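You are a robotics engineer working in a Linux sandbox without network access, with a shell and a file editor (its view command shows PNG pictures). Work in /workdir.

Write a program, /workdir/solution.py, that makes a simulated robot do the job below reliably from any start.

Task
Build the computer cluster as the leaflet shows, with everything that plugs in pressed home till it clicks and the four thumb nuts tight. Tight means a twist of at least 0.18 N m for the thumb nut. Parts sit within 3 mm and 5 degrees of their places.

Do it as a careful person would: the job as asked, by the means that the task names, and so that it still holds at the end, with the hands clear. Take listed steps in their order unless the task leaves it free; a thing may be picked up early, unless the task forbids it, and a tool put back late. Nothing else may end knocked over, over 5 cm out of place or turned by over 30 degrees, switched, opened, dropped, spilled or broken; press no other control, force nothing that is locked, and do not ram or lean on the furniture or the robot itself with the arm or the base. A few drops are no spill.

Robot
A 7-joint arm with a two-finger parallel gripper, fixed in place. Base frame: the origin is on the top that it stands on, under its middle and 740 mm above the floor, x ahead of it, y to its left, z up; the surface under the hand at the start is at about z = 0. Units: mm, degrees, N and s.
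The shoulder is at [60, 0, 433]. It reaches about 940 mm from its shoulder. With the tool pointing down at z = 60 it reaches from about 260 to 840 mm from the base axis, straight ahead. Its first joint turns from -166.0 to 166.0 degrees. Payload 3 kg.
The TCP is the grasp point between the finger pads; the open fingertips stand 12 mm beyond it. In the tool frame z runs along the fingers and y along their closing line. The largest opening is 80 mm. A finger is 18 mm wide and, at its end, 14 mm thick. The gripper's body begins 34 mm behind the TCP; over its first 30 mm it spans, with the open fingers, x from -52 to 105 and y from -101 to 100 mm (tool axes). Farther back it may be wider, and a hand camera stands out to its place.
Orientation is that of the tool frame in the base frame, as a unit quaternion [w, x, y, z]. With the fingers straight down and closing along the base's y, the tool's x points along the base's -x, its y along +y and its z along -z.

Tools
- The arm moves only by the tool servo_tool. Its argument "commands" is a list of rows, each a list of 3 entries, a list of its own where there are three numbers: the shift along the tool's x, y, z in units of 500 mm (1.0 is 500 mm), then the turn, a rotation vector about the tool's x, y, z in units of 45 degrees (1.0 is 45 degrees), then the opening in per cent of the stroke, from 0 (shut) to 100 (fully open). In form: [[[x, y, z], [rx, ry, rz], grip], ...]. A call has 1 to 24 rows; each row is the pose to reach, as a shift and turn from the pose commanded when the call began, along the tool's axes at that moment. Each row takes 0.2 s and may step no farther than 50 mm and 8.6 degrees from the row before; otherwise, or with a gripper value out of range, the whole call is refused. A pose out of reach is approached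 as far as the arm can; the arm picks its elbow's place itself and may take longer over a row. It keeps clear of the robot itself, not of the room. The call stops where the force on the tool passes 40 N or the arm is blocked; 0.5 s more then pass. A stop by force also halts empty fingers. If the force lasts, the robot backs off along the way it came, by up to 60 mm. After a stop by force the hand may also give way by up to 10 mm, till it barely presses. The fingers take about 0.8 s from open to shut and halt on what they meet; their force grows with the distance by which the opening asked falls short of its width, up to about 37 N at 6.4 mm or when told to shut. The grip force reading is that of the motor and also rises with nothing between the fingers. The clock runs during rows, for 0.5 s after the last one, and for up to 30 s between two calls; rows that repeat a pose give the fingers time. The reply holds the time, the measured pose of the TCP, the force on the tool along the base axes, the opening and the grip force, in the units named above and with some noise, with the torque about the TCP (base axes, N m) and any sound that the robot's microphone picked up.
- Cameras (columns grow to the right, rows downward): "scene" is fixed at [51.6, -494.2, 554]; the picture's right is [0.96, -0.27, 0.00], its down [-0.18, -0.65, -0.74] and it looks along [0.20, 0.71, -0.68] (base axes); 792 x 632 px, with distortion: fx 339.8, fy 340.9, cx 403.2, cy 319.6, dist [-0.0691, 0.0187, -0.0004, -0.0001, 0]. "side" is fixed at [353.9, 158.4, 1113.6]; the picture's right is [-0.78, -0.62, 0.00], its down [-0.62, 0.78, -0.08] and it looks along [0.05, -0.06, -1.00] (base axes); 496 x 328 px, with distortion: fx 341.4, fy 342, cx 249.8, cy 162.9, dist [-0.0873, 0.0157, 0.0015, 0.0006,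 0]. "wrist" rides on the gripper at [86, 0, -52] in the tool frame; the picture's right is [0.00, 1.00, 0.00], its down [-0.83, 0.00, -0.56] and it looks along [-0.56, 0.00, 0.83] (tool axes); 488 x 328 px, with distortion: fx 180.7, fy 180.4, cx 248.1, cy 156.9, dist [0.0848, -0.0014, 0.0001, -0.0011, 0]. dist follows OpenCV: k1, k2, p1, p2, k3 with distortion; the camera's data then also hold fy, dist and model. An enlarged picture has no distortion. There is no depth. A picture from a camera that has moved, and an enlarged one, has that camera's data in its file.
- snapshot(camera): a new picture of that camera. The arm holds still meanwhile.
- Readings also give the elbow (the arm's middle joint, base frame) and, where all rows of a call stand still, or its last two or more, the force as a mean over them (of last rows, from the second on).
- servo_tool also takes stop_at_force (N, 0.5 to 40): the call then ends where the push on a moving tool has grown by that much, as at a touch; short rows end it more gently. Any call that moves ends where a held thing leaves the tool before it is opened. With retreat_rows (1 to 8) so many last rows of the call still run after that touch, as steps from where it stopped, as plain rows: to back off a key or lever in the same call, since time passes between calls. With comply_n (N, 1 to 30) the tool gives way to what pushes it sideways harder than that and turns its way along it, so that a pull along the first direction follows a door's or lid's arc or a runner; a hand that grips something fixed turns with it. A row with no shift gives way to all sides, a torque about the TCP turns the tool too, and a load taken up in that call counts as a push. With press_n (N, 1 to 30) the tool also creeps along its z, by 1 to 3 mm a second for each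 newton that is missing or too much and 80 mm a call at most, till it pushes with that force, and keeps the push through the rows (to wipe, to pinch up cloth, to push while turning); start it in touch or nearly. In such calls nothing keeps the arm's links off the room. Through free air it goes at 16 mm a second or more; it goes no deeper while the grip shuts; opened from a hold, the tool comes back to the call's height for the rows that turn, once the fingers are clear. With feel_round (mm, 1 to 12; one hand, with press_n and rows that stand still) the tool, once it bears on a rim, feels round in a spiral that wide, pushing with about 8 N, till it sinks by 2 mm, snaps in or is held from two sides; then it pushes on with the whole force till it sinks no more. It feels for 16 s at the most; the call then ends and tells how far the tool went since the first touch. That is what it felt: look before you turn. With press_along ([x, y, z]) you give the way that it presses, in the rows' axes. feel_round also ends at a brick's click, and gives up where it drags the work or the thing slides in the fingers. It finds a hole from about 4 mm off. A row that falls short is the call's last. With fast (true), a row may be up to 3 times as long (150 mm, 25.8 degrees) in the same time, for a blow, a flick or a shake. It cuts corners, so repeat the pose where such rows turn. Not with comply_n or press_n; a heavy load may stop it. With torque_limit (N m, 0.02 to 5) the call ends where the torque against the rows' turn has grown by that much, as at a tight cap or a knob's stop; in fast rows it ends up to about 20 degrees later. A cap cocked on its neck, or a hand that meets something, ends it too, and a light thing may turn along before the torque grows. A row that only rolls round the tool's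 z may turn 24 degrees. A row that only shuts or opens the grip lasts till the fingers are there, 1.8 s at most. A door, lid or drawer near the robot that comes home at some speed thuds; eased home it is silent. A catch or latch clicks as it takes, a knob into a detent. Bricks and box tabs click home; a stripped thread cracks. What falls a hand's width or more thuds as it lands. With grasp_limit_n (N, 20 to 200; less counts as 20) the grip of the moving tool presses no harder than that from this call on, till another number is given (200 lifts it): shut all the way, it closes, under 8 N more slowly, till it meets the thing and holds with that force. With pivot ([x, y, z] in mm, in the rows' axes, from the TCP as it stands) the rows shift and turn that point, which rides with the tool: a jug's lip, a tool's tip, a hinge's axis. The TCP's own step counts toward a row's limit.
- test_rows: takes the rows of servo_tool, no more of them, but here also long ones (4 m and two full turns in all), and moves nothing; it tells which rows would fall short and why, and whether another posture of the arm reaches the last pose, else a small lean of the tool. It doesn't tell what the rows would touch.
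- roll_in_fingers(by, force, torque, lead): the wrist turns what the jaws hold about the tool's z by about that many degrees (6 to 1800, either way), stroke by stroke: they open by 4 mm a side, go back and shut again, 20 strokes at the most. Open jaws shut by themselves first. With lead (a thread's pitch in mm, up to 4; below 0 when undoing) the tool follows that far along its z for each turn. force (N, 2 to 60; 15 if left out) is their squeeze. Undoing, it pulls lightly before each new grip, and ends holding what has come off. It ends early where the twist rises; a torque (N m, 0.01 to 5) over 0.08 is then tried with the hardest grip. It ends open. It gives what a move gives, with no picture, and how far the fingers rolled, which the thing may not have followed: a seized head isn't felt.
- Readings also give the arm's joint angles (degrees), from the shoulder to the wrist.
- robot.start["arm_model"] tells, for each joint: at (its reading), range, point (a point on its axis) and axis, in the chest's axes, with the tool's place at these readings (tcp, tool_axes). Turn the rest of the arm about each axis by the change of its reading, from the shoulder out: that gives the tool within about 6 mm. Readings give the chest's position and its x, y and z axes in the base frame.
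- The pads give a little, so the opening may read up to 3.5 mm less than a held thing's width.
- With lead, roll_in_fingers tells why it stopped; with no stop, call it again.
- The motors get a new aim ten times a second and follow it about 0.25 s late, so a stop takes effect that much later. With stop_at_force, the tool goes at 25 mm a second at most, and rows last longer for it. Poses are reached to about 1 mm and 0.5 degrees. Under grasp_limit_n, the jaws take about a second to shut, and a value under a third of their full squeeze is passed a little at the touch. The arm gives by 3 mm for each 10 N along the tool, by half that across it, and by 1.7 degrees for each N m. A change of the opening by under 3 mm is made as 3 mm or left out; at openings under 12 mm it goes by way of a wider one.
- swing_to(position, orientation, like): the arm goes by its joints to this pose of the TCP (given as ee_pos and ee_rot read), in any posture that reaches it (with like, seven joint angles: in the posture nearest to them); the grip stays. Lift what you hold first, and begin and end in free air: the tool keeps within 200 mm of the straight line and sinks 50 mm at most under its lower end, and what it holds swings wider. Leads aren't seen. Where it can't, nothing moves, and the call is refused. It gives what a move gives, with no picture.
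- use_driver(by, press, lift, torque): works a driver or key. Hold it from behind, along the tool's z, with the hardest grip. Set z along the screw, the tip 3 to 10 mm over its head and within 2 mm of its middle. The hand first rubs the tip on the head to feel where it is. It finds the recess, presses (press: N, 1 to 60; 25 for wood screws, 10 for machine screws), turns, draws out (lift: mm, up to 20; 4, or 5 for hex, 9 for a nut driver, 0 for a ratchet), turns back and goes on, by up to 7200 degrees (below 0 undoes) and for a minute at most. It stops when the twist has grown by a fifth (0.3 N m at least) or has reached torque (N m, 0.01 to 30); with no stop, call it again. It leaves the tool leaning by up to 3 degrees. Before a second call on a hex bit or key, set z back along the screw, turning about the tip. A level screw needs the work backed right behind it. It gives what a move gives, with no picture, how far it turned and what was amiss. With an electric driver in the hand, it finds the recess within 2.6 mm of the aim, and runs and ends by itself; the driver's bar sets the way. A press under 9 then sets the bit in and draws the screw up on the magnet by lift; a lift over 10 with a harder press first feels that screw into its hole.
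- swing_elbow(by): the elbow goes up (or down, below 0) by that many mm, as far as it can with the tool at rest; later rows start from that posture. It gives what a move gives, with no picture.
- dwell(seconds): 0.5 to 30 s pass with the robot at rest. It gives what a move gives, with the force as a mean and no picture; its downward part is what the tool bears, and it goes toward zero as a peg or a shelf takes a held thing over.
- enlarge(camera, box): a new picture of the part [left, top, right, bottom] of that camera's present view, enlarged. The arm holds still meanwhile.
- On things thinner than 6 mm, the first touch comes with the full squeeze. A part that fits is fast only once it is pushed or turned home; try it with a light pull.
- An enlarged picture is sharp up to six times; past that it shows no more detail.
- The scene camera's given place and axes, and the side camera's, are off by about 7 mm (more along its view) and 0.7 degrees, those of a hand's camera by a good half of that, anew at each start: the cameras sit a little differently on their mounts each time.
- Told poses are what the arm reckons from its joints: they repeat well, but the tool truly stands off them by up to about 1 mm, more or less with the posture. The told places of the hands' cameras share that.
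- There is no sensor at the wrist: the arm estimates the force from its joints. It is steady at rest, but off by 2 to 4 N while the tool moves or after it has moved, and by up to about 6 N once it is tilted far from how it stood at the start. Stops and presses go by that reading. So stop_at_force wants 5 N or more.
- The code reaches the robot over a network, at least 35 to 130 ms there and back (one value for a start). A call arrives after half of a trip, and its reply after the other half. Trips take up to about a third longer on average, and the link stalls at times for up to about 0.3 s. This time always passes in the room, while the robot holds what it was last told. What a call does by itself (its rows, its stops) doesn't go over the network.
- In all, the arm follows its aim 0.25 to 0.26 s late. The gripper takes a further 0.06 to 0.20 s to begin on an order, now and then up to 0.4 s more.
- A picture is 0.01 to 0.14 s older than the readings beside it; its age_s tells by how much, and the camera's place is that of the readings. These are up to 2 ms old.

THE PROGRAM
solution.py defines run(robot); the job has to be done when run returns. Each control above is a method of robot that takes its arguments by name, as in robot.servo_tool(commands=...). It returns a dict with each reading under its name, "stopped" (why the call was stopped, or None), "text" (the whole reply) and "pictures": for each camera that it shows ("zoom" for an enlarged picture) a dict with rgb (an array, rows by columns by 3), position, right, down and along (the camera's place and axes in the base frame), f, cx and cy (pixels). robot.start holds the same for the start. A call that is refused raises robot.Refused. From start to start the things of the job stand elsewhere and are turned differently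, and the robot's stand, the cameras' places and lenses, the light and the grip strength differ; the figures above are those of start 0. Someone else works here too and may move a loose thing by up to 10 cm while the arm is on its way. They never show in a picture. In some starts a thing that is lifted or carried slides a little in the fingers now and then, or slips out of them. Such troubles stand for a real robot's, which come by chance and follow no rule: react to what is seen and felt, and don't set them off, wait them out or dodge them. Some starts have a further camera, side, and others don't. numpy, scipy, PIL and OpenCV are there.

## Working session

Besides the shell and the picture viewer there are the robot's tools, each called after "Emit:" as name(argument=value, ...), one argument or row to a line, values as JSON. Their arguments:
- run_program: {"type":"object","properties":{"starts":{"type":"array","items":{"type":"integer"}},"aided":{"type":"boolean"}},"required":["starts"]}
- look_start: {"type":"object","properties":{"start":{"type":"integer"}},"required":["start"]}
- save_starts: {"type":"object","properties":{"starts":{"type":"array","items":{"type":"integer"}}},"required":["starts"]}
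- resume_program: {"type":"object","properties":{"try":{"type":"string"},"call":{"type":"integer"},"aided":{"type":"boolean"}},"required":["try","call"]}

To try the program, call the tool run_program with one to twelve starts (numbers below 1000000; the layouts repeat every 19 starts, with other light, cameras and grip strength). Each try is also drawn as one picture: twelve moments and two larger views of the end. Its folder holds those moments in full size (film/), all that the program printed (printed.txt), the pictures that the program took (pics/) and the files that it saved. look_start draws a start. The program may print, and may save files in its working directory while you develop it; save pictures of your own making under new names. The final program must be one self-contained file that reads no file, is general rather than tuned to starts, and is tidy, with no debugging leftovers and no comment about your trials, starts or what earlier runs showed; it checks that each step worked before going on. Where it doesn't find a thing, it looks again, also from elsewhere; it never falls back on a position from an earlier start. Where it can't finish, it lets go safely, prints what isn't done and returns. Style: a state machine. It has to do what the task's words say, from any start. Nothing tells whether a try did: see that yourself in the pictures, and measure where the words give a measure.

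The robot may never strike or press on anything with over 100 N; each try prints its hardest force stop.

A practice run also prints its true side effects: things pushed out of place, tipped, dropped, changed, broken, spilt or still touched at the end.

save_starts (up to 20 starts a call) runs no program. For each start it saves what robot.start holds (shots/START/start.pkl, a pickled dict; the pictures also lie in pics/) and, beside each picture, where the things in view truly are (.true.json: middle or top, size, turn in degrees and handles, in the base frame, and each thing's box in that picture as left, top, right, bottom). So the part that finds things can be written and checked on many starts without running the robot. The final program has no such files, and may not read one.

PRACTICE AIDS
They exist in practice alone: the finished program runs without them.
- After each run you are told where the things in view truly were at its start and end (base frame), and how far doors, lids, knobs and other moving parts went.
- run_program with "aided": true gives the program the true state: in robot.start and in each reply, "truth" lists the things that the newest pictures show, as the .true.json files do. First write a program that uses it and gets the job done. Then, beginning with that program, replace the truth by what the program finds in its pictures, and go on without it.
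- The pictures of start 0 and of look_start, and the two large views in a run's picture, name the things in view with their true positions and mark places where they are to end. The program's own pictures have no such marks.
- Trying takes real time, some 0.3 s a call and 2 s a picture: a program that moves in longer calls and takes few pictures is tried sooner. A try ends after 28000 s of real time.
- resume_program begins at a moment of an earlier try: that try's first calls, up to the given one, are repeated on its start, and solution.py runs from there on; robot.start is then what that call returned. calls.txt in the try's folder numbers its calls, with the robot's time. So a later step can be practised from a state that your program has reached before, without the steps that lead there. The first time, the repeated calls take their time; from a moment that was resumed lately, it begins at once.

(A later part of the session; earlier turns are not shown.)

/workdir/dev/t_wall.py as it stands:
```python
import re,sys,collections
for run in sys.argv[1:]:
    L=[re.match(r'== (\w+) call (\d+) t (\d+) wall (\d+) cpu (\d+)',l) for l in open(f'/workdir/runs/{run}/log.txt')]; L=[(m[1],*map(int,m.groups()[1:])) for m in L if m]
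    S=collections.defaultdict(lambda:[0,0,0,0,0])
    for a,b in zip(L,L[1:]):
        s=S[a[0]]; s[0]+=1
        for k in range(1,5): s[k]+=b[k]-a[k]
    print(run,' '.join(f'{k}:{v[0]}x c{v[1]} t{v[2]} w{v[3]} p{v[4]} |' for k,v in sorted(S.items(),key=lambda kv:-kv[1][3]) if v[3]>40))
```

```bash
cd /workdir/dev; cat p7_arm.py p8_eyes.py x_log.py build.py
```

```text
# ----------------------------------------------------------------------------- the robot's controls

class Fault(Exception):
    """A step did not work."""


class Arm:
    """Sends the robot its orders and keeps its last readings."""

    def __init__(self, robot):
        self.robot, self.chain, self.grip = robot, Chain(robot.start), 100.0
        self.read(robot.start)
        self.lens = robot.start["pictures"]["wrist"]
        self.mount = np.eye(4)
        self.seat = inverse(self.tool) @ camera_of(self.lens)
        self.still = True

    def read(self, reply):
        w, x, y, z = reply["ee_rot"]
        self.tool = pose(reply["ee_pos"], Rotation.from_quat([x, y, z, w]).as_matrix())
        self.q, self.opening = np.array(reply["joint angles"]), reply["grip_width"]
        self.reply, self.still = reply, False
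        return reply

    def rows(self, twists, **how):
        commands = [[(v[:3] / 500).tolist(), (v[3:] / 45).tolist(), self.grip] for v in np.array(twists, float)]
        return self.read(self.robot.servo_tool(commands=commands, **how))

    def step(self, way, pace=40.0, rest=0, **how):
        """Moves straight by a twist in the tool's frame, pace mm to a row, and rests for some rows."""
        count = np.ceil(max(np.linalg.norm(way[:3]) / pace, np.linalg.norm(way[3:]) / min(8, pace / 2), 1))
        count = int(min(count, 24 - rest))
        return self.rows([way * min(k / count, 1) for k in range(1, count + rest + 1)], **how)

    def glide(self, goal, pace=40.0, rest=0, **how):
        return self.step(twist(inverse(self.tool) @ goal), pace, rest, **how)

    def settle(self, goal, **how):
        """Moves to a pose, and corrects what the servo leaves of the way."""
        for _ in range(3):
            if np.all(np.array(apart(self.tool, goal)) < (0.15, 0.12)) or self.glide(goal, 20, 1, **how)["stopped"]:
                break

    def roll(self, degrees, **how):
        """Turns the hand about its own axis. Gives how far it turned."""
        before = self.tool
        self.step(np.r_[np.zeros(5), degrees], **how)
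        return heading((inverse(before) @ self.tool)[:, 0])

    def wait(self, rows=1, **how):
        return self.rows(np.zeros((rows, 6)), **how)

    def set_jaws(self, opening, **how):
        self.grip = float(np.clip(100 * opening / STROKE, 0, 100))
        self.wait(2, **how)

    def swing(self, goal, q, splits=3):
        """Goes by the joints to a pose in a posture; a swing that is refused is tried in halves. Gives whether it went."""
        x, y, z, w = Rotation.from_matrix(goal[:3, :3]).as_quat()
        try:
            self.read(self.robot.swing_to(position=goal[:3, 3].tolist(), orientation=[w, x, y, z], like=q.tolist()))
        except self.robot.Refused:
            middle = (self.q + q) / 2
            return splits > 0 and self.swing(self.chain.tool(middle), middle, splits - 1) and self.swing(goal, q, splits - 1)
        return not self.reply["stopped"] and apart(self.tool, goal)[0] < 10

    def pixel(self, points, tool):
        """Where points show in the camera's plain picture."""
        c = carry(inverse(tool @ self.seat @ self.mount), points)
        ray = c[..., :2] / np.maximum(c[..., 2:], 1)
        bulge = 1 + self.lens["dist"][0] * (ray * ray).sum(-1, keepdims=True)
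        return ray * bulge * self.lens["f"] + [self.lens["cx"], self.lens["cy"]]

    def picture(self, pixel, zoom):
        """An enlarged picture round a pixel of the plain one."""
        if not self.still:
            self.wait()
        size = np.array(self.lens["rgb"].shape[1::-1])
        half = size / np.clip(zoom, 1.05, 6) / 2
        middle = np.clip(pixel, half, size - half)
        box = np.r_[middle - half, middle + half].round().astype(int).tolist()
        reply = self.robot.enlarge(camera="wrist", box=box)
        self.still = True
        return View(reply["pictures"]["zoom"], self.tool, self.opening, self.seat, self.mount)

    def picture_of(self, points):
        """The closest picture that holds all these points."""
        pixels, size = self.pixel(points, self.tool), self.lens["rgb"].shape[1::-1]
        lo, hi = np.clip(pixels.min(0), 0, size), np.clip(pixels.max(0), 0, size)
        return self.picture((lo + hi) / 2, (size / (hi - lo + 6)).min())


# ----------------------------------------------------------------------------- going and looking

class Worker(Arm):
    """The arm in its room: it gets about and looks at things."""

    def __init__(self, robot):
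        super().__init__(robot)
        self.room, self.white, self.absent = Room(self.chain), None, []
        self.load, self.imprint, self.width = None, None, 0.0

    def rise_to_air(self):
        rise = self.room.headroom(self.tool, self.opening, self.load)
        if rise:
            self.glide(moved(self.tool, rise * EZ), 15)
            self.check_load()

    def travel(self, goal, q):
        """Goes to a pose of the tool in some posture: straight up into free air, across by the joints, and straight down."""
        self.rise_to_air()
        drop = self.room.headroom(goal, self.opening, self.load)
        high = moved(goal, drop * EZ)
        q = self.room.bent(q, [high])[0] if drop else q
        stops = self.room.route(self.q, q, self.opening, self.load)
        log('   travel', drop, stops and len(stops))
        for stop, tool in [(stop, self.chain.tool(stop)) for stop in (stops or [])[:-1]] + [(q, high)]:
            there = stops is not None and self.swing(tool, stop)
            self.check_load()
            if not there:
                self.room.refused = np.vstack([self.room.refused, stop])
                raise Fault("the arm did not get through")
        if drop and self.glide(goal, 15, stop_at_force=12)["stopped"]:
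            raise Fault("the hand met something")

    def check_load(self):
        if self.load and self.opening < self.width - 4:
            raise Fault(f"the {self.load[0].kind} is not in the fingers")

    def picture(self, pixel, zoom):
        view = super().picture(pixel, zoom)
        view.prepare(self.white, self.room.hidden)
        return view

    def survey(self, station, tiles, places, reach=640):
        """Pictures of some places from high above a station, out to some reach; tiles of them fill the camera's width."""
        views, size = [], np.array(self.lens["rgb"].shape[1::-1])
        out = (station - self.chain.shoulder) * [1, 1, 0]
        eye = self.chain.shoulder * [1, 1, 0] + unit(out) * np.clip(np.linalg.norm(out), 330, 520) + 530 * EZ
        tools = [pointing(0 * EZ, heading(out) + roll) for roll in (-95, 0, 95)]
        tools = np.array([moved(tool, eye - (tool @ self.seat)[:3, 3]) for tool in tools])
        tools = tools[np.argsort(np.linalg.norm(tools[:, :3, 0] - self.tool[:3, 0], axis=1))]
        places = places[~self.room.hidden(places, eye) & (np.linalg.norm((places - eye)[:, :2], axis=1) < reach)]
        pixels = np.array([self.pixel(places, tool) for tool in tools])
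        aside = np.abs(pixels / size - [0.5, 0.4]).max(-1)
        for tool, row in zip(tools, aside):
            row += hand_at(STROKE).hides(carry(inverse(tool), places), self.seat[:3, 3], 4)
        covered = aside.min(0) > 0.5
        for k, tool in enumerate(tools):
            (q,), (cost,) = self.room.follow([[tool]], self.q)
            if cost == np.inf or (~covered & (aside.argmin(0) == k)).sum() < 3:
                continue
            self.travel(tool, q)
            for tile in lattice(*(spread(0, end, end / tiles) for end in size)):
                seen = (np.abs(pixels[k] - tile) <= size / tiles / 2).all(1) & (aside[k] < 1)
                if (seen & ~covered & (aside.argmin(0) == k)).sum() > 2:
                    views.append(self.picture(tile, 0.94 * tiles))
                    covered |= seen
        return views

    def look_round(self, points, height, count):
        """Pictures of some points from several sides, the TCP about height away from them."""
        middle, views = points.mean(0), []
        tools = np.array([moved(lean @ pointing(height * EZ, yaw), middle) for lean in LEANS for yaw in range(0, 360, 45)])
        tools = tools[self.room.air(tools, self.opening, self.load) > 15]
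        eyes = (tools @ self.seat)[:, :3, 3]
        cost = np.array([6 * self.room.hidden(points, eye).mean() for eye in eyes]) + 3 * (1 + tools[:, 2, 2])
        for _ in range(count):
            q, effort = self.room.follow(tools[:, None], self.q)
            best = np.argmin(cost + effort)
            if cost[best] + effort[best] == np.inf:
                raise Fault("no place to look from")
            self.travel(tools[best], q[best])
            views.append(self.picture_of(points))
            cost += np.array([max(0, 36 - angle(eye - middle, eyes[best] - middle)) / 6 for eye in eyes])
        return views

    def calibrate(self, place):
        """Finds the board near a place and, from pictures of it, how the camera sits on its mount. Gives whether it did."""
        views = self.look_round(place + 135 * carry(np.array(SPINS), [EX])[:, 0], 250, 2)
        board = best_of([recognise("board", [UPRIGHT], place, [view], []) for view in views])
        keep('board', views, [board])
        log('board', board.middle, board.score)
        if board.score < FAINT:
            return False
        model, views = board.model, self.look_round(board.corners, 250, 4) + self.look_round(board.corners, 150, 4)
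        for reach in (10.0, 3.0, 1.5):
            marks, fits = model.corners * [0.6, 0.6, 1], []
            for view in views:
                at = polish(model, board.at, [view], (reach / 2,) * 3 + (0.01, 0.01, reach / 5), 0.4 * reach) if reach > 5 else board.at
                at, support = fit(model, at, [view], (30, 30, 30, 1, 1, 30), min(reach, 4))
                fits.append((view.project(carry(at, marks)), support / view.scale(board.middle)))

            def errors(x):
                at, rows = board.at @ untwist(x[6:]), []
                for view, (pixels, weight) in zip(views, fits):
                    view.aim(untwist(x[:6]))
                    rows += list(weight * (view.project(carry(at, marks)) - pixels).ravel())
                return np.r_[rows, x[:6] / [20, 20, 20, 2, 2, 2], 0.5 * carry(at, model.corners[::2])[:, 2]]

            x = least_squares(errors, np.r_[twist(self.mount), np.zeros(6)], loss="soft_l1", f_scale=0.2).x
            miss = np.median(np.abs(errors(x)))
            self.mount, board.at = untwist(x[:6]), board.at @ untwist(x[6:])
        log('calib', x[:6], miss, np.array([w * v.scale(board.middle) for v, (_, w) in zip(views, fits)]))
        self.room.things += [board] * int(miss < 0.4)
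        return miss < 0.4

    def find(self, wanted, views, rests=1, places=None):
        """Adds to the room the things of some kinds that these pictures show; one that was absent is the same again."""
        room, places = self.room, places or self.room.places
        for view in views:
            view.discount(room.things)
        plates = [] if set(wanted) & set(FURNITURE) else room.things
        found = hunt(wanted, rests, lambda step: grounded(places(step), plates), views, room.things)
        for new in found:
            thing = next((old for old in self.absent if old.kind == new.kind), new)
            self.absent = [old for old in self.absent if old is not thing]
            room.things.append(thing)
            sides = HALF_TURNS if thing.kind in ("base", "deck") else [UPRIGHT]
            room.shift(thing, min((new.at @ side for side in sides), key=lambda at: apart(at, thing.at)[1]))
            thing.score, thing.doubt = new.score, DOUBT
        return found

    def look_closely(self, thing):
        """Measures a thing anew from near by. Gives whether it is still about where it was believed to be."""
        kind, model, others = thing.kind, thing.model, self.room.but(thing)
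        if kind in FURNITURE:
            views = self.look_round(thing.corners, 200, 3)
            scatter = (4, 4, 2, 1.5, 1.5, 2) if thing.loose else (5, 5, 0.01, 0.01, 0.01, 2.5)
        else:
            views = self.look_round(thing.middle + lattice([-1, 1], [-1, 1], [0]) * (model.radius + 12), 125, 2)
            scatter = (3, 3, 3, 5, 5, 5)
        for view in views:
            view.discount(others)
        if thing.site:
            at, support = fit(model, thing.at, views, (3, 3, 1, 1, 1, 2) if thing.loose else (9, 9, 1, 0.3, 0.3, 5), 3, self.room.near(thing, 20))
            keep(f'close {kind}', views, [Thing(kind, at)])
            log('close in site', kind, round(support, 2), twist(inverse(thing.at) @ at))
            if support > (0.5 if thing.loose else 0.62):
                self.room.shift(thing, at)
                thing.doubt = 0.0
                return True
            thing.site = None if thing.loose else thing.site
        found = judged(kind, polish(model, thing.at, views, scatter, 2, lambda poses: oddness(kind, poses)), views, others)
        if found.score < SURE and thing.loose:
            found = best_of([found, recognise(kind, rests_of(kind), thing.middle, views, others)])
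        keep(f'close {kind}', views, [found])
        log('close', kind, found.middle, round(found.score, 2), 'moved', np.array(apart(thing.at, found.at)), 'up', found.at[2])
        if found.score < (FAIR if thing.loose else 0.4):
            return False
        self.room.shift(thing, levelled(found))
        thing.doubt, thing.score = 0.0, max(found.score, SURE)
        return True

    def match(self, thing, view, spot, doubt, reach=2.5, aside=0.0):
        """The pose of a thing that best fits one picture round a spot, and how well; it may lie some mm aside."""
        if self.load:
            self.load[0].at = self.tool @ inverse(self.load[1])
        covers = self.room.screens(thing, view.eye, spot)
        frame = pose(spot, thing.at[:3, :3] if thing.kind in FURNITURE else AXES)
        at, support = fit(thing.model, thing.at, [view], doubt, reach, covers, frame)
        for offset in lattice([-aside, 0, aside], [-aside, 0, aside], [0]):
            if offset.any() and support < 0.55:
                other, better = fit(thing.model, moved(thing.at, offset), [view], doubt, reach, covers, frame)
                at, support = (other, better) if better > support + 0.08 else (at, support)
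        keep(f'glance {thing.kind}', [view], [Thing(thing.kind, at)] + ([self.load[0]] if self.load else []))
        log('glance', thing.kind, round(support, 2), carry(at @ inverse(thing.at), spot) - spot, twist(inverse(thing.at) @ at)[3:])
        return at, support

    def glance(self, thing, doubt):
        """The same, for a new picture of the whole thing from where the hand is."""
        return self.match(thing, self.picture_of(thing.corners), thing.middle, doubt)

    def load_picture(self):
        """A picture of the thing in the hand."""
        self.check_load()
        thing, grip = self.load
        thing.at = self.tool @ inverse(grip)
        view = self.picture_of(thing.corners)
        view.prepare(self.white, None)
        return view

    def note_load(self, view, doubt=0.4):
        """Measures how the thing lies between the fingers, and notes how it looks there."""
        thing, before = self.load[0], self.load[0].at
        covers = self.room.screens(thing, view.eye, thing.middle)
        thing.at, support = fit(thing.model, thing.at, [view], doubt * np.array([1, 0.5, 1, 1, 3, 1]), 1.2, covers, self.tool)
        self.load, self.imprint = (thing, inverse(thing.at) @ self.tool), Imprint(thing.model, thing.at, view, covers)
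        keep(f'note {thing.kind}', [view], [thing])
        log('note', thing.kind, round(support, 2), twist(inverse(self.tool) @ thing.at @ inverse(before) @ self.tool), self.opening)

    def track_load(self, view=None, doubt=1):
        """Follows the thing between the fingers. Gives whether it has slid; if it can't be followed it is in doubt."""
        view, thing = view or self.load_picture(), self.load[0]
        before, corners = thing.at, thing.corners
        at, likeness = self.imprint.find(thing.at, view, self.room.screens(thing, view.eye, thing.middle), doubt)
        if likeness > 0.4:
            thing.at, self.load = at, (thing, inverse(at) @ self.tool)
        slid = np.linalg.norm(thing.corners - corners, axis=1).max() > 1.5 or (likeness <= 0.4 and not thing.doubt)
        thing.doubt = thing.doubt if likeness > 0.4 else DOUBT
        keep(f'load {thing.kind}', [view], [thing])
        log('load', thing.kind, round(likeness, 2), twist(inverse(self.tool) @ thing.at @ inverse(before) @ self.tool)[[0, 2, 4]], self.opening, 'SLID' * int(slid))
        return slid


import pickle, time, os, io, glob, resource
np.set_printoptions(precision=2, suppress=True, linewidth=200)
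LOG = open('log.txt', 'w'); T0 = time.time(); NOW = {'calls': 0, 'pics': 0, 'time': 0}
os.makedirs('k', exist_ok=True)
def log(*a):
    print(*a, file=LOG, flush=True)
def describe(m):
    out = f'{m.cost:.1f} w{m.width:.0f} tcp{np.round(m.grip[:3,3]).astype(int)} -> {m.stops[-1].site.use}'
    for st in m.stops:
        tool = st.at @ m.grip; out += f' {np.degrees(np.arccos(-tool[2,2].clip(-1,1)))*np.sign(tool[2,0]+1e-3):.0f}° {st.at[:3,3].round()}'
    return out
class Pk(pickle.Pickler):
    def persistent_id(self, o):
        if isinstance(o, Model): return ('model', next(k for k, m in MODELS.items() if m is o))
        if isinstance(o, type) and globals().get(o.__name__) is o and o.__module__ == Thing.__module__: return ('class', o.__name__)
        if isinstance(o, Timed): return ('robot', 0)
class Up(pickle.Unpickler):
    def persistent_load(self, p):
        return MODELS[p[1]] if p[0] == 'model' else globals()[p[1]] if p[0] == 'class' else NOW['robot']
def keep(name, views, things):
    keys = ('rgb','f','centre','size','told','tool','opening','camera','eye','axes','white'); NOW['pics'] += 1
    pickle.dump(([{k: x for k, x in v.__dict__.items() if k in keys} for v in views], [(t.kind, t.at) for t in things],
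                 [(t.kind, t.at) for t in NOW['builder'].room.things]), open(f"k/{NOW['pics']:04d}_{name.replace(' ', '_')}.pkl", 'wb'))
    print(f"[{NOW['pics']}]", end=' ', file=LOG)
def mark(builder, state):
    NOW['builder'] = builder
    log(f"== {state.__name__} call {NOW['calls']} t {NOW['time']:.0f} wall {time.time()-T0:.0f} cpu {time.process_time():.0f} {resource.getrusage(0).ru_maxrss//1000}MB")
    os.makedirs('ck', exist_ok=True)
    stop = builder.troubles - NOW.setdefault('t0', builder.troubles) > 12 or time.time() - T0 > MINUTES * 60
    Pk(open(f"ck/{NOW['calls']}_{NOW['time']:.2f}_{NOW['pics']:04d}.pkl", 'wb')).dump((builder, state.__name__, NOW['calls'], builder.reply['ee_pos']))
    if stop: log('EARLY STOP'); builder.report(); raise Halt
class Halt(BaseException): pass
MINUTES = 105
class Timed:
    def __init__(self, robot):
        self.robot, self.start, self.Refused = robot, robot.start, robot.Refused
    def __getattr__(self, name):
        def call(**k):
            try: r = getattr(self.robot, name)(**k)
            except self.Refused as e:
                log('   REFUSED', NOW['calls'], name, {n: np.round(x, 3).tolist() for n, x in k.items() if n != 'commands' and not isinstance(x, str)}, 'from', NOW['builder'].q, e); raise
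            NOW['calls'] += 1
            NOW['time'] = r.get('time', NOW['time'])
            odd = {n: x for n, x in r.items() if x and n not in ('time','ee_pos','ee_rot','force','torque','grip_width','gripper_force','joint angles','elbow','chest position','chest axes','text','pictures','mean force') and not n.startswith(('joints allow', 'stops so far', 'stopped in', 'hardest press'))}
            press = [x for n, x in r.items() if n.startswith('hardest press')]
            if press != NOW.get('press', []): NOW['press'] = press; log('   PRESS', NOW['calls'], name, press)
            if odd: log('   !', NOW['calls'], name, {n: x for n, x in k.items() if n not in ('commands', 'position', 'orientation', 'like')}, {n: x[:60] if isinstance(x, str) else x for n, x in odd.items()}, r.get('force'))
            with open('replies.txt', 'a') as f: print(NOW['calls'], name, {n: x for n, x in k.items() if n != 'commands'}, np.array(k['commands'][-1][0]) * 500 if 'commands' in k else '', r['text'].replace('\n', ' | '), file=f)
            return r
        return call
plain_run = run
def run(robot):
    try: dev_run(robot)
    except Halt: pass
def dev_run(robot):
    NOW['robot'] = Timed(robot); NOW['time'] = robot.start.get('time', 9)
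    if NOW['time'] < 1: return plain_run(NOW['robot'])
    f = sorted(glob.glob('/workdir/runs/%s/ck/%s_*.pkl' % RESUME))[-1]
    builder, state, NOW['calls'], place = Up(open(f, 'rb')).load()
    log('resumed', f); NOW['builder'] = builder
    for k, x in Builder.__dict__.get('FRESH', {}).items(): builder.__dict__.setdefault(k, x)
    if 'experiment' in globals(): return experiment(builder)
    builder.run(getattr(builder, state))
import glob,sys,os,re
os.chdir(os.path.dirname(os.path.abspath(__file__)))
src=''.join(open(f).read() for f in sorted(glob.glob('p[0-9]_*.py')))
if 'final' in sys.argv: src=re.sub(r'(?m)^ *(log|keep|mark)\(.*\n','',src)
else:
    for extra in sys.argv[1:]+['x_log.py']: src+='\n\n'+(f"RESUME = {tuple(extra.split(':'))}" if ':' in extra else open(extra).read())
open('../solution.py','w').write(src.rstrip()+'\n')
compile(src,'solution.py','exec'); print(len(src.splitlines()),'lines')
```

```bash
cd /workdir/dev; sed -n 40,64p p6_plan.py; cat p4_body.py | sed -n 1,70p
```

```text
    """Ways to hold a thing: the tool's poses in its frame, the widths held, costs, and a number for each direction."""

    def __init__(self, tools, widths, costs, families):
        self.tools, self.widths, self.costs, self.families = (np.array(v) for v in (tools, widths, costs, families))

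    def only(self, rows):
        return Grips(self.tools[rows], self.widths[rows], self.costs[rows], self.families[rows])


def grips_of(kind, ends):
    """The grips on a kind of thing that come from above at each end of a move.

    Good ones cover much of a block's face and lie near the thing's middle.
    """
    pad, found = lattice(spread(-9, 9, 2.5), [0], spread(-5.5, FINGERTIP, 2.5)), []
    ups = [np.vstack([site.poses[:, 2, :3] for site in sites]) for sites in ends]
    for (block, axis), tilt in itertools.product(HOLDS["card" if kind in CARD_COLOURS else kind], range(0, 360, 5)):
        frame, half = pose(block.middle, np.roll(AXES, axis - 1, 0)), np.roll(block.half, 1 - axis)
        hand = frame @ turn(EY, tilt)
        if any((up @ hand[:3, 2]).min() > -np.cos(np.radians(sites[0].steepest)) for up, sites in zip(ups, ends)):
            continue
        tip, ticks = carry(turn(EY, tilt), [(-9, 0, FINGERTIP), (9, 0, FINGERTIP)]), []
        for k in (0, 2):  # from where the fingertips nearly reach the block's far side
            way, step = np.sign(tip[:, k].sum()), np.clip(half[k] / 4, 1.2, 3.5)
            deepest = half[k] - 1.6 - (way * tip[:, k]).max() if abs(tip[:, k].mean()) > 5 and half[k] > 3 else 0
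# ----------------------------------------------------------------------------- the robot's body

class Hull:
    """A convex piece of the hand."""

    def __init__(self, corners):
        self.corners = np.array(corners, float)
        planes = np.unique(ConvexHull(self.corners).equations.round(4), axis=0)
        self.normals, self.offsets = planes[:, :3].T, planes[:, 3]

    def distance(self, points):
        return (self.normals.T @ points.reshape(-1, 3).T + self.offsets[:, None]).max(0).reshape(points.shape[:-1])

    def hides(self, points, eye, margin):
        start = points @ self.normals + self.offsets - margin
        fall = start - (eye @ self.normals + self.offsets - margin)
        cross = start / np.where(np.abs(fall) < 1e-6, 1e-6, fall)
        return np.where(fall > 0, cross, 0).max(-1).clip(0) < np.where(fall > 0, 1, cross).min(-1).clip(None, 1)


def prism(outline, half_width):
    """A piece of the hand from its outline in the tool's x and z."""
    return Hull([(x, y, z) for x, z in outline for y in (-half_width, half_width)])


FINGERTIP, PALM, STROKE = 12.0, -34.0, 80.0
HOME = np.array([0, -20, 0, 135, 0, 65, 0.0])
HAND_BODY = [prism([(-18, -33), (18, -33), (-25, -44), (25, -44), (-33, -104), (33, -104)], 103),
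             prism([(-54, -44), (-20, -44), (-54, -104), (-20, -104)], 19),
             prism([(72, -59), (94, -46), (113, -70), (92, -85)], 17),
             prism([(20, -68), (20, -90), (90, -62), (90, -85)], 17)]


class Hand:
    """The hand in the tool's frame, at one opening."""

    def __init__(self, opening):
        outline = [(9, 0, FINGERTIP), (9, 13.5, FINGERTIP), (9, 13.5, -5.5), (10.5, 0, PALM), (10.5, 25, -23), (10.5, 25, PALM)]
        self.fingers = [Hull([(end * x, side * (opening / 2 + y), z) for x, y, z in outline for end in (-1, 1)])
                        for side in (-1, 1)]
        self.pieces = self.fingers + HAND_BODY
        self.corners = np.vstack([piece.corners for piece in self.pieces])

    def distance(self, points):
        return np.min([piece.distance(points) for piece in self.pieces], axis=0)

    def hides(self, points, eye, margin=0.8):
        return np.any([piece.hides(points, eye, margin) for piece in self.fingers + HAND_BODY[:1]], axis=0)


@lru_cache(maxsize=None)
def hand_at(opening):
    return Hand(opening)


class Chain:
    """The arm's kinematics. Its methods take many postures at once."""

    # link, joint whose point it is measured from with the arm stretched, offset, radius
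    BALLS = [(0, 1, (-15, 0, -300), 100), (0, 1, (0, 0, -190), 72), (0, 1, (0, 0, -100), 82), (0, 1, (0, 0, 0), 110),
             (2, 3, (0, -45, 0), 66), (2, 3, (0, 45, 0), 66), (3, 3, (-82, 0, 90), 64), (4, 4, (0, 0, -200), 60),
             (4, 4, (0, 65, -110), 55), (4, 4, (0, 70, 0), 64), (5, 4, (0, 0, 0), 57), (5, 4, (-88, 0, -10), 55),
             (6, 4, (-88, 0, 70), 50), (6, 4, (-40, 0, 80), 42)]
    TRUNK = 4

    def __init__(self, start):
        model = start["arm_model"]
        chest = pose(start["chest position"], np.array(start["chest axes"]).T)
        self.lo, self.hi = np.array(model["range"]).T
        self.points, self.axes = carry(chest, model["point"]), unit(np.array(model["axis"]) @ chest[:3, :3].T)
```

```bash
cd /workdir/dev; cat p3_search.py; sed -n 150,344p p2_vision.py
```

```text
# ----------------------------------------------------------------------------- finding things

PLUGS = (*CARD_COLOURS, "drive", "power", "fuse")
UPRIGHT, ON_BACK = np.eye(4), turn(EY, -90)
RESTS = {**{kind: [ON_BACK, turn(EY, 90), turn(EX, 90), turn(EX, -90), turn(EX, 180), UPRIGHT] for kind in PLUGS},
         "spacer": [UPRIGHT, turn(EX, 90)], "nut": [UPRIGHT, turn(EX, 180), turn(EX, 90)], "leaflet": [turn(EX, 57)]}
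FURNITURE = ("board", "leaflet", "deck", "base", "card tray", "power tray")
FIXTURES = ("stand", "leaflet", "base", "card tray", "power tray")
FAINT, FAIR, SURE = 0.3, 0.5, 0.62
DOUBT = 3.0  # mm by which a thing may be off till it is seen from near by


def rests_of(kind):
    return RESTS.get(kind, [UPRIGHT])


class Thing:
    """One thing on the table, where it is believed to be."""

    def __init__(self, kind, at, score=1.0):
        self.kind, self.model, self.at, self.score = kind, MODELS[kind], at, score
        self.site, self.doubt, self.moves, self.failed = None, DOUBT, 0, []

    @property
    def loose(self):
        """Whether it is a part that is not built in yet."""
        return self.kind not in FIXTURES and (self.site is None or self.site.use == "holder")

    @property
    def root(self):
        """The thing on the table that carries it."""
        return self.site.host.root if self.site else self

    @property
    def middle(self):
        return carry(self.at, self.model.middle)

    @property
    def corners(self):
        return carry(self.at, self.model.corners)

    def distance(self, points):
        return self.model.distance(carry(inverse(self.at), points))


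def grounded(places, things):
    """The places, each on the table or on the highest plate that lies there."""
    places = places * [1.0, 1.0, 0.0]
    for thing in things:
        if thing.kind in FURNITURE and thing.kind != "leaflet":
            plate = max(thing.model.solids, key=lambda solid: solid.half[0])
            on = (np.abs(carry(inverse(thing.at), places)) < plate.half)[:, :2].all(1)
            places[on, 2] = np.maximum(places[on, 2], thing.at[2, 3] + plate.hi[2])
    return places


def resting(model, axes, places):
    """Poses of a model, turned so, with its middle over these places and its lowest point at their height."""
    poses = np.tile(axes, (len(places), 1, 1))
    poses[:, :3, 3] = places - np.r_[carry(axes, model.middle)[:2], lowest(axes, model.shell)]
    return poses


def headings(kind, rest, grain):
    """The ways that a thing may be turned on the table, in steps that move its rim by about two grains."""
    if kind in ("spacer", "nut") and abs(rest[2, 2]) > 0.9:
        return [rest]
    full = 180 if kind in ("base", "deck", "spacer") else 360
    return [turn(EZ, yaw) @ rest for yaw in spread(0, full, np.degrees(2 * grain / MODELS[kind].radius))]


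def grain_of(kind):
    return float(np.clip(MODELS[kind].radius / 9, 2.2, 12))


def tried(kind, rests, places, views, grain, samples):
    """A pose for each rest, heading and place, and how well each explains the pictures."""
    model = MODELS[kind]
    poses = [resting(model, axes, places) for rest in rests for axes in headings(kind, rest, grain)]
    return np.array(poses), np.array([likeness(model, like, views, grain, samples) for like in poses])


def peaks(marks, scores, gap, count):
    """The best few of some points or poses, of which no two have all their marks within gap."""
    left, found = np.argsort(-scores)[:min(3000, (scores > 0).sum())], []
    while len(found) < count and len(left):
        found.append(left[0])
        left = left[np.linalg.norm(marks[left] - marks[left[0]], axis=-1).max(-1) > gap]
    return found


def sightings(kind, rests, places, views, count):
    """The places where something most like this kind of thing shows; places gives places at a step."""
    grain = grain_of(kind)
    places = places(2.6 * grain)
    scores = np.max([likeness(MODELS[kind], resting(MODELS[kind], axes, places), views, 3 * grain, 8)
                     for rest in rests for axes in headings(kind, rest, 5 * grain)], axis=0)
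    places = places[np.argsort(-scores)[:min(600, (scores > 0.2 * scores.max()).sum())]]
    places = (places[:, None] + 0.65 * grain * lattice([-1, 1], [-1, 1], [0])).reshape(-1, 3)
    if not len(places):
        return places
    scores = tried(kind, rests, places, views, 1.3 * grain, 30)[1].max(0)
    return places[peaks(places[:, None], scores, 0.6 * MODELS[kind].radius + 6, count)]


def oddness(kind, poses):
    """How unlikely poses are for a thing at rest: sunk into the table, high up, tilted or turned over."""
    foot = lowest(poses, MODELS[kind].shell[::3])
    leans = np.degrees(np.arccos((poses[:, 2, :3] @ np.array([rest[2, :3] for rest in rests_of(kind)]).T).clip(-1, 1)))
    return 0.02 * np.maximum(-foot - 1, 0) + 0.001 * (np.abs(foot) + leans.min(1) + leans[:, 0].clip(0, 70))


def judged(kind, at, views, others):
    """A thing at the pose near this one that fits the edges, with a score for how well it explains the pictures."""
    model, near = MODELS[kind], [other for other in others if other.distance(carry(at, MODELS[kind].middle)) < 60]
    doubt = (30, 30, 0.3, 0.1, 0.1, 30) if kind in FIXTURES else (30, 30, 30, 8, 8, 30)
    covers = [other for other in near if other.kind not in FURNITURE or other.site]
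    at, support = fit(model, at, views, doubt, 0.5 * grain_of(kind) + 1, covers, shift(*carry(at, model.middle)))
    gap = min([lowest(at, model.shell)] + [other.distance(carry(at, model.shell[::3])).min() for other in near])
    sunk, afloat = max(-gap - 2.5, 0), np.clip(gap - 3, 0, 15) * (kind != "leaflet")
    colour = likeness(model, at[None], views, 0.4 * grain_of(kind), 90)[0]
    return Thing(kind, at, np.sqrt(colour * support) - oddness(kind, at[None])[0] - 0.02 * sunk - 0.006 * afloat)


def recognise(kind, rests, place, views, others):
    """The thing of this kind, in or near one of these rests, that best explains what shows round a place."""
    model, grain, small = MODELS[kind], grain_of(kind), kind not in FURNITURE
    views = [view for view in views if view.shows(place, 1.2 * model.radius)]
    ground = grounded(place[None], others if small else [])
    places = ground + lattice(*[np.arange(-2, 3) * grain] * 2, [0, 7, 14, 21] if small else [0])
    scatter = (grain, grain, 4, 9, 9, 7) if small else (grain / 2, grain / 2, 0.01, 0.01, 0.01, 400 / model.radius)
    poses, scores = tried(kind, rests, places, views, grain, 40)
    poses, scores, found = poses.reshape(-1, 4, 4), scores.ravel(), [Thing(kind, shift(*(place - model.middle)), 0.0)]
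    for k in peaks(carry(poses, model.corners[::7]), scores, 3.5 * grain, 4):
        if scores[k] > max(0.8 * scores.max(), 0.1):
            at = polish(model, poses[k], views, scatter, 0.7 * grain, lambda trials: oddness(kind, trials))
            found.append(judged(kind, at, views, others))
    return best_of(found)


def levelled(thing):
    """The thing's pose, laid flat on the table if it nearly lies so."""
    up = max((rest[2, :3] for rest in rests_of(thing.kind)), key=lambda up: up @ thing.at[2, :3])
    lean = Rotation.align_vectors([EZ], [thing.at[:3, :3] @ up])[0]
    at = pose(axes=lean.as_matrix() @ thing.at[:3, :3])
    at = moved(at, thing.middle - carry(at, thing.model.middle))
    foot, slight = lowest(at, thing.model.corners), np.degrees(lean.magnitude()) < min(5, 100 / thing.model.radius)
    if thing.kind in FURNITURE:
        return at if slight else thing.at
    return moved(at, -foot / 2 * EZ) if slight and abs(foot + 0.3) < 0.9 else thing.at


def best_of(things):
    return max(things, key=lambda thing: thing.score)


def reconsidered(thing, views, others):
    """The thing, or one of its kind in another rest where that explains the pictures better."""
    rests = rests_of(thing.kind)
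    if thing.score > SURE or len(rests) == 1:
        return thing
    return best_of([thing, recognise(thing.kind, rests, thing.middle, views, others)])


def hunt(wanted, rests, places, views, others):
    """The likeliest things of some kinds that look alike; wanted tells how many of each, rests how many rests to try."""
    total, found = sum(wanted.values()), []
    sites = np.vstack([sightings(kind, rests_of(kind)[:rests], places, views, 2 * count + 1) for kind, count in wanted.items()])
    for k in peaks(sites[:, None], np.arange(len(sites), 0, -1), 12, len(sites)):
        if sum(thing.score > SURE for thing in found) < total:
            new = best_of([recognise(kind, rests_of(kind)[:rests], sites[k], views, others) for kind in wanted])
            twins = [thing for thing in found if np.linalg.norm(thing.middle - new.middle) < 0.6 * new.model.radius]
            found = [thing for thing in found if thing not in twins] + [best_of([new, *twins])]
    found = [reconsidered(thing, views, others) for thing in sorted(found, key=lambda thing: -thing.score)[:total + 1]]
    found.sort(key=lambda thing: -thing.score)
    log('hunt', [(t.kind, t.middle.round().tolist(), round(float(t.score), 2)) for t in found])
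    return [thing for kind, count in wanted.items() for thing in [t for t in found if t.kind == kind and t.score > FAINT][:count]]


def table_colour(views):
    pixels = np.vstack([view.rgb[::8, ::8].reshape(-1, 3) for view in views]).astype(float)
    brightness = pixels.sum(1)
    lo, hi = np.percentile(brightness, [55, 85])
    return np.median(pixels[(brightness >= lo) & (brightness <= hi)], axis=0)


def sample(image, pixels):
    return cv2.remap(image, pixels.astype(np.float32), None, cv2.INTER_LINEAR, borderMode=cv2.BORDER_REPLICATE)


class Edges:
    """A model's edges in one view, each with the steps in tone that cross its normal."""

    def __init__(self, model, at, view, reach, covers):
        points, tangents, seen, lifted = model.edges_from(carry(inverse(at), view.eye))
        points, lifted = carry(at, points), carry(at, lifted)
        seen &= view.inside(view.project(points), 3)
        seen[seen] = view.sees(lifted[seen], covers)
        self.view, self.index, self.count = view, np.flatnonzero(seen), int(seen.sum())
        self.local = carry(inverse(at), points[seen])
        if not self.count:
            return
        self.pixels = view.project(points[seen])
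        along = unit(view.project(points[seen] + tangents[seen] @ at[:3, :3].T) - self.pixels)
        self.normals = along[:, ::-1] * [-1, 1]
        span = int(np.ceil(reach)) + 2
        line = self.pixels[:, None] + np.arange(-span, span + 1)[:, None] * self.normals[:, None]
        profile = sum(sample(view.tone(0), line + s * along[:, None]) for s in (-2, 0, 2)) / 3
        step = np.linalg.norm(profile[:, 2:] - profile[:, :-2], axis=2) / 2
        before, here, after = step[:, :-2], step[:, 1:-1], step[:, 2:]
        bend = np.minimum(before - 2 * here + after, -1e-6)
        self.offsets = np.arange(2 - span, span - 1) + np.clip((before - after) / (2 * bend), -0.5, 0.5)
        self.strength = np.where((here >= before) & (here > after), here ** 2 / (here ** 2 + 0.02 ** 2), 0)
        self.strength *= (here / step.max(1, keepdims=True).clip(1e-6)) ** 0.3

    def misses(self, at, width):
        """For each point the way to the likeliest step (pixels), and how much that step counts."""
        now = ((self.view.project(carry(at, self.local)) - self.pixels) * self.normals).sum(1)
        way = self.offsets - now[:, None]
        worth = self.strength * np.exp(-0.5 * (way / width) ** 2)
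        best = np.arange(self.count), worth.argmax(1)
        return way[best], worth[best]

    def slopes(self, at, frame):
        """How the points move along their normals with a small twist in the given frame."""
        view, points = self.view, carry(at, self.local)
        c = (points - view.eye) @ view.axes
        push = np.c_[self.normals, -(self.normals * c[:, :2]).sum(1) / c[:, 2]] * (view.f / c[:, 2:])
        push = push @ view.axes.T @ frame[:3, :3]
        return np.c_[push, np.cross(carry(inverse(frame), points), push) * np.radians(1)]


FREE = (30, 30, 30, 30, 30, 30)
LEVEL = (30, 30, 0.02, 0.01, 0.01, 30)


def fit(model, at, views, doubt=FREE, reach=3.0, covers=(), frame=None):
    """Moves a model till its edges lie on the pictures' edges.

    doubt holds how far the pose may be off along and about the axes of frame (the model's own if not given),
    reach how many mm the edges are looked for; covers are things that may hide some. Gives the pose and the share of the edges that were met.
    """
    hinge = shift(*model.middle) if frame is None else inverse(at) @ frame
    start, stiffness, support = at @ hinge, 1 / np.square(doubt), 0.0
    for part in (1.0, 0.45, 0.2):
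        widths = [max(reach * part * view.scale(at[:3, 3]), 1.6) / 2 for view in views]
        found = [(Edges(model, at, view, 2.5 * width, covers), width) for view, width in zip(views, widths)]
        found = [(edges, width) for edges, width in found if edges.count > 3]
        if not found:
            return at, 0.0
        for _ in range(4):
            normal, pull = np.diag(stiffness), -stiffness * twist(inverse(start) @ at @ hinge)
            for edges, width in found:
                way, worth = edges.misses(at, width)
                slopes = edges.slopes(at, at @ hinge)
                weighted = slopes.T * (worth / width ** 2 * min(1, 40 / edges.count))
                normal, pull = normal + weighted @ slopes, pull + weighted @ way
            at = at @ hinge @ untwist(np.linalg.solve(normal, pull)) @ inverse(hinge)
        support = np.concatenate([edges.misses(at, 1.0)[1] for edges, _ in found]).mean()
    return at, float(support)


def likeness(model, poses, views, grain, samples=60):
    """How well the model, in each of many like poses, explains the pictures; grain is the mm that don't matter.

    With fewer than ten samples only the colours count.
    """
    outline, due = np.zeros((2, len(poses)))
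    met, weights = np.zeros((2, len(model.colours), len(poses)))
    middles = carry(poses, [model.middle])[:, 0]
    for view in views:
        rows = np.flatnonzero(view.inside(view.project(middles), -model.radius * view.scale(view.ground(view.size / 2, 10))))
        if not len(rows):
            continue
        middle = middles[rows].mean(0)
        level = int(np.clip(np.round(np.log2(grain * view.scale(middle) / 1.6)), 0, 5))
        sight = unit(view.eye - middle) @ poses[rows[0], :3, :3]
        rims, ends, patches = model.look_from(tuple(np.round(sight * 4)), samples)
        lens = np.array([[view.f, 0, view.centre[0]], [0, view.f, view.centre[1]], [0, 0, 2 ** level]]) @ inverse(view.camera)[:3]
        lens = np.float32(lens @ poses[rows]).transpose(1, 0, 2).reshape(-1, 4)

        def project(points):
            x, y, z = (lens @ points).reshape(3, len(rows), -1)
            z = 1 / np.maximum(z, 1)
            return x * z, y * z

        x, y = project(rims)
        right, bottom = (view.size - 1) / 2 ** level
        share = (view.read("clear", level, x, y) + ((x >= 0) & (y >= 0) & (x <= right) & (y <= bottom))).mean(1) / 2
        due[rows] += share
        for name, points, weight in patches:
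            met[model.colours.index(name), rows] += weight * view.read(name, level, *project(points)).mean(1)
            weights[model.colours.index(name), rows] += weight * share
        if samples >= 10:
            found = view.read("edges", level, x, y)
            x, y = np.subtract(project(ends), (x, y))
            outline[rows] += ((found[..., 0] * (y * y - x * x) - found[..., 1] * (2 * x * y)) / (x * x + y * y + 1e-6)).mean(1)
    shares = np.clip(met / (weights + 1e-3), 0, 1)
    colour = np.exp((weights * np.log(shares + 0.05)).sum(0) / (weights.sum(0) + 1e-3)) - 0.05
    like_table = weights[np.equal(model.colours, "pale")].sum(0) / (weights.sum(0) + 1e-3)
    colour = colour.clip(0) * np.minimum(weights.sum(0) / 0.9, 1) * (1 - 0.7 * like_table ** 4)
    return np.sqrt(colour * outline.clip(0) / np.maximum(due, 0.9)) if samples >= 10 else colour


def polish(model, at, views, scatter, grain, cost=lambda poses: 0, axes=AXES):
    """Improves a pose by rounds of random trials; scatter holds the mm and degrees of the first, in the given axes."""
    random, scatter = np.random.default_rng(0), np.array(scatter, float)
    for _ in range(6):
        trials = random.normal(size=(160, 6)) * scatter * np.minimum(np.arange(160), 1)[:, None]
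        poses = nudged(at, model.middle, trials, axes)
        scores = likeness(model, poses, views, grain) - cost(poses)
        best = trials[np.argsort(-scores)[:14]]
        at = nudged(at, model.middle, best[:6].mean(0, keepdims=True), axes)[0]
        scatter, grain = 0.35 * scatter + 0.65 * best.std(0), grain * 0.85
    return at


def nudged(at, middle, twists, axes):
    """Many poses: at, shifted along some axes and turned about them through its point middle."""
    poses = np.tile(at, (len(twists), 1, 1))
    poses[:, :3, :3] = Rotation.from_rotvec(twists[:, 3:] @ axes.T, degrees=True).as_matrix() @ at[:3, :3]
    poses[:, :3, 3] = carry(at, middle) + twists[:, :3] @ axes.T - poses[:, :3, :3] @ middle
    return poses


class Imprint:
    """How a thing in the hand looks: points on it, evenly spread in a picture, and the edges that show at them."""

    def __init__(self, model, at, view, covers):
        points = np.vstack([solid.skin_samples(model.step / 7, rim=True) for solid in model.solids if solid.hard])
        points = np.random.default_rng(0).permutation(points[view.inside(view.project(carry(at, points[:, :3])), 4)])[:30000]
        points = carry(at, points[:, :3] + 0.3 * points[:, 3:])
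        points = points[view.sees(points, covers) & ~model.hides(carry(inverse(at), points), carry(inverse(at), view.eye))]
        self.marks = {}
        for level, cell in ((1, 3), (3, 8)) * (len(points) > 200):
            even = points[np.sort(np.unique(view.project(points) // cell, axis=0, return_index=True)[1])[:1000 * 4 // (level + 1)]]
            self.marks[level] = carry(inverse(at), even), self.edges(even[None], view, level)[0]

    def edges(self, points, view, level):
        x, y = np.float32(view.project(points) / 2 ** level).transpose(2, 0, 1).copy()
        return view.read("edges", level, x, y)

    def find(self, at, view, covers, doubt):
        """The pose to which the thing has slid between the pads, if it has, and how well that matches.

        Left alone, a thing slides mostly downward and turns a little; doubt widens that.
        """
        def tried(start, reach, count, level):
            ticks, (points, edges) = np.linspace(-reach, reach, count), marks[level]
            poses = nudged(start, pivot, lattice(ticks, [0], ticks, [0], 2 * ticks, [0]), axes)
            found = np.concatenate([self.edges(carry(some, points), view, level).reshape(len(some), -1) for some in np.array_split(poses, count)])
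            size = np.linalg.norm(edges) + 1e-6
            scores = found @ edges.ravel() / (size * np.maximum(np.linalg.norm(found, axis=1), 0.9 * size))
            aside, _, down = ((carry(poses, [pivot])[:, 0] - view.tool[:3, 3]) @ axes).T
            turned = np.degrees(np.arcsin(poses[:, :3, :3] @ (axes[:, 0] @ at[:3, :3]) @ axes[:, 2]))
            worth = scores - 0.04 / doubt * np.linalg.norm([aside / 1.2, np.maximum(down / 4, -down), turned / 4], axis=0)
            return poses[worth.argmax()], scores[worth.argmax()], worth.max()

        marks, up = {}, way_up(view.tool)
        axes, pivot = np.array([np.cross(up, view.tool[:3, 1]), view.tool[:3, 1], -up]).T, carry(inverse(at), view.tool[:3, 3])
        for level, (points, edges) in self.marks.items():
            seen = view.sees(carry(at, points), covers)
            marks[level] = points[seen], edges[seen]
        if not marks or len(marks[3][0]) < 20:
            return at, 1.0
        _, score, worth = tried(at, 0.15, 3, 1)
        found = [(at, score, worth + 0.02)]
        for start in (at, tried(at, 14, 17, 3)[0]):
            for reach in (1.5, 0.6, 0.2):
                start, score, worth = tried(start, reach, 7, 1)
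            found.append((start, score, worth))
        return max(found, key=lambda entry: entry[2])[:2]
```

```bash
cd /workdir/dev; cat t_flip.py | head -40; cat lg.sh; python3 t_wall.py 024_start19 2>&1 | head -30; python3 t_st.py 024 2>&1 | cut -c1-170 | head -30
```

```text
from devlib import *
def flips(kind):
    if kind in CARD_COLOURS: c=np.array([0,0,17.6]); ts=[turn(EX,180)]
    else: c=MODELS[kind].solids[0].middle; ts=[turn(EX,180),turn(EY,180),turn(EZ,180)]
    if kind=='fuse': ts=ts[:1]
    return [shift(*c)@t@shift(*-c) for t in ts]
out=[]
for run in sorted(glob.glob('/workdir/runs/024_*')):
    name=os.path.basename(run)
    for f in sorted(glob.glob(run+f'/k/*_{sys.argv[1]}_*')):
        n=int(os.path.basename(f)[:4]); kind=os.path.basename(f)[:-4].split('_')[2]
        if kind not in PLUGS: continue
        vs,fitted,room=kept(name,n); at=fitted[0][1]
        if abs(at[2,2])>0.9: continue
        others=[Thing(k,a) for k,a in room]; me=min((t for t in others if t.kind==kind),key=lambda t:np.linalg.norm(t.middle-carry(at,MODELS[kind].middle)),default=None); others=[t for t in others if t is not me]
        for v in vs: v.discount(others)
        s=[judged(kind,a,vs,others).score for a in [at]+[at@fl for fl in flips(kind)]]
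        out.append((s[0]-max(s[1:]),name[9:],n,kind,np.round(s,2)))
out.sort(key=lambda r:r[0])
print(len(out),np.percentile([r[0] for r in out],[10,25,50,75]))
for r in out[:22]: print(f'{r[0]:.2f}',*r[1:])
#!/bin/bash
# lg.sh run from to [width]: compact log
python3 - "$@" <<'P'
import sys,re
run=sys.argv[1]; a=int(sys.argv[2]) if len(sys.argv)>2 else 0; b=int(sys.argv[3]) if len(sys.argv)>3 else 10**6; w=int(sys.argv[4]) if len(sys.argv)>4 else 170
call=0; out=[]
for l in open(f'/workdir/runs/{run}/log.txt'):
    l=l.rstrip(); m=re.match(r'== (\w+) call (\d+) t (\d+)',l)
    if m:
        call=int(m[2]); l=f'={m[1]} {call}'
        if m[1] in('choose','inspect'): continue
    l=re.sub(r"'stopped': .stopped in row (\d+): the force on the tool changed by as \w*.",r'touch\1',l); l=re.sub(r'\s+',' ',l).replace('[ ','[').replace(' ]',']').replace('servo_tool ','')
    if l.startswith('rolled'): l='rolled'+l[l.rindex('['):]
    l=l.replace("{'by': 1800, 'force': 15, 'torque': 0.25, 'lead': 1.0}",''); l=re.sub(r"\{touch(\d+).*?\}",r'touch\1',l)
    if 'hardest press' in l and 'touch' not in l: continue
    if re.search(r"\} \{'stops so far': '[^']*'\} ",l): continue
    if a<=call<=b: out.append(l[:w])
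print('\n'.join(out).replace('\n=',' ='))
P
024_start19 tighten:4x c180 t620 w1454 p2 | align:37x c422 t337 w804 p62 | take_stock:1x c112 t82 w693 p70 | pick:38x c450 t557 w650 p12 | insert:34x c173 t279 w575 p10 | bring:44x c127 t297 w513 p47 | inspect:37x c284 t366 w469 p46 | lift:37x c111 t94 w227 p34 | release:36x c92 t116 w165 p0 | find_leaflet:1x c16 t11 w49 p4 | choose:79x c0 t0 w48 p30 |
('board', 'goal') 15 fail 3
   ok first: 0.1 0.1 0.2 0.3 0.3 0.4 0.5 0.5 0.6 0.6 0.7 0.9
   fail: 33@241 w13 74.3 | 33@261 w13 74.4 | 33@281 w13 75.2
('card', 'goal') 46 fail 4
   ok first: 2.6 3.1 3.6 3.9 4.0 4.1 4.1 4.1 4.3 4.6 4.6 4.7 4.8 4.8 4.8 4.9 4.9 4.9 4.9 5.0 5.0 5.1 5.1 5.1 5.2 5.2 5.3 5.3 5.5 5.5 5.5 5.6 5.6 5.6 5.7 5.8 5.8 5.8F 5.9F
   fail: 22@262 w44 0.4,0.3 | 22@285 w44 0.3 | 22@308 w44 0.4,0.3 | 35@299 w13 5.8,3.7
('card', 'holder') 50 fail 10
   ok first: -1.2 -0.7 -0.6 -0.6 -0.5 -0.5 -0.5 -0.4 -0.4 -0.3 -0.2 -0.2 -0.2 -0.1 -0.1 -0.1 0.0 0.0 0.0 -0.0 0.1 0.2 0.2 0.2 0.2 0.2 0.2 0.3 0.3 0.3 0.5 0.5 0.5 0.5 0.6 
   fail: 22@332 w44 3.6,F,3.5 | 22@355 w44 3.7,F,3.2 | 22@378 w44 3.4,F,3.3 | 22@402 w44 3.3,F,3.4 | 22@425 w44 3.2,F,3.2 | 23@709 w44 5.0,F,5.0 | 23@734 w44 4.5,F,4.3 | 
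('deck', 'goal') 14 fail 10
   ok first: 0.3 0.4 0.7 1.0
   fail: 19@1451 w14 10.6 | 19@1471 w14 6.3 | 19@1491 w14 6.2 | 19@1602 w14 11.8 | 35@1793 w14 12.5 | 35@1813 w14 14.8 | 35@1927 w14 12.2 | 35@1947 w14 12.2 | 35@1967 w14
('drive', 'goal') 55 fail 26
   ok first: -0.1 1.1 1.2 1.2 1.3 1.4 1.4 1.4 1.7 1.9 2.0 2.7 2.8 3.5 3.9 4.1 4.3 4.5 4.7 4.7 4.7 4.7 4.8F 5.1F 5.1F 5.2F 5.3F 5.4F 5.4F
   fail: 25@929 w10 4.6,4.3 | 25@953 w10 4.3,2.2 | 25@1021 w10 -0.4,-1.2 | 25@1322 w10 3.4,1.2 | 25@1396 w10 0.7,-1.4 | 25@1463 w10 -0.2,-2.2 | 25@1486 w10 0.8,-0.8 | 25@
('drive', 'holder') 44 fail 0
   ok first: -0.8 -0.6 -0.6 -0.5 -0.4 -0.4 -0.4 -0.4 -0.3 -0.3 -0.2 -0.2 -0.2 -0.1 -0.1 -0.1 -0.1 -0.0 0.0 -0.0 0.1 0.1 0.1 0.1 0.2 0.2 0.3 0.4 0.4 0.5 0.5 0.5 0.5 0.6 0.
   fail: 
('fuse', 'goal') 6 fail 0
   ok first: 5.0F 5.1F 5.3F 5.6F 5.8F 6.0F
   fail: 
('fuse', 'holder') 6 fail 0
   ok first: 0.0 0.1 0.1 0.1 0.5 3.7F
   fail: 
('nut', 'goal') 11 fail 0
   ok first: 5.3 5.4 5.5 5.7 5.9 6.1 6.2 6.4 6.4 7.0 8.9F
   fail: 
('power', 'goal') 7 fail 1
   ok first: 5.7F 5.9F 5.9F 5.9F 6.0F 6.3F
   fail: 36@1456 w38 6.0,F,6.3
```

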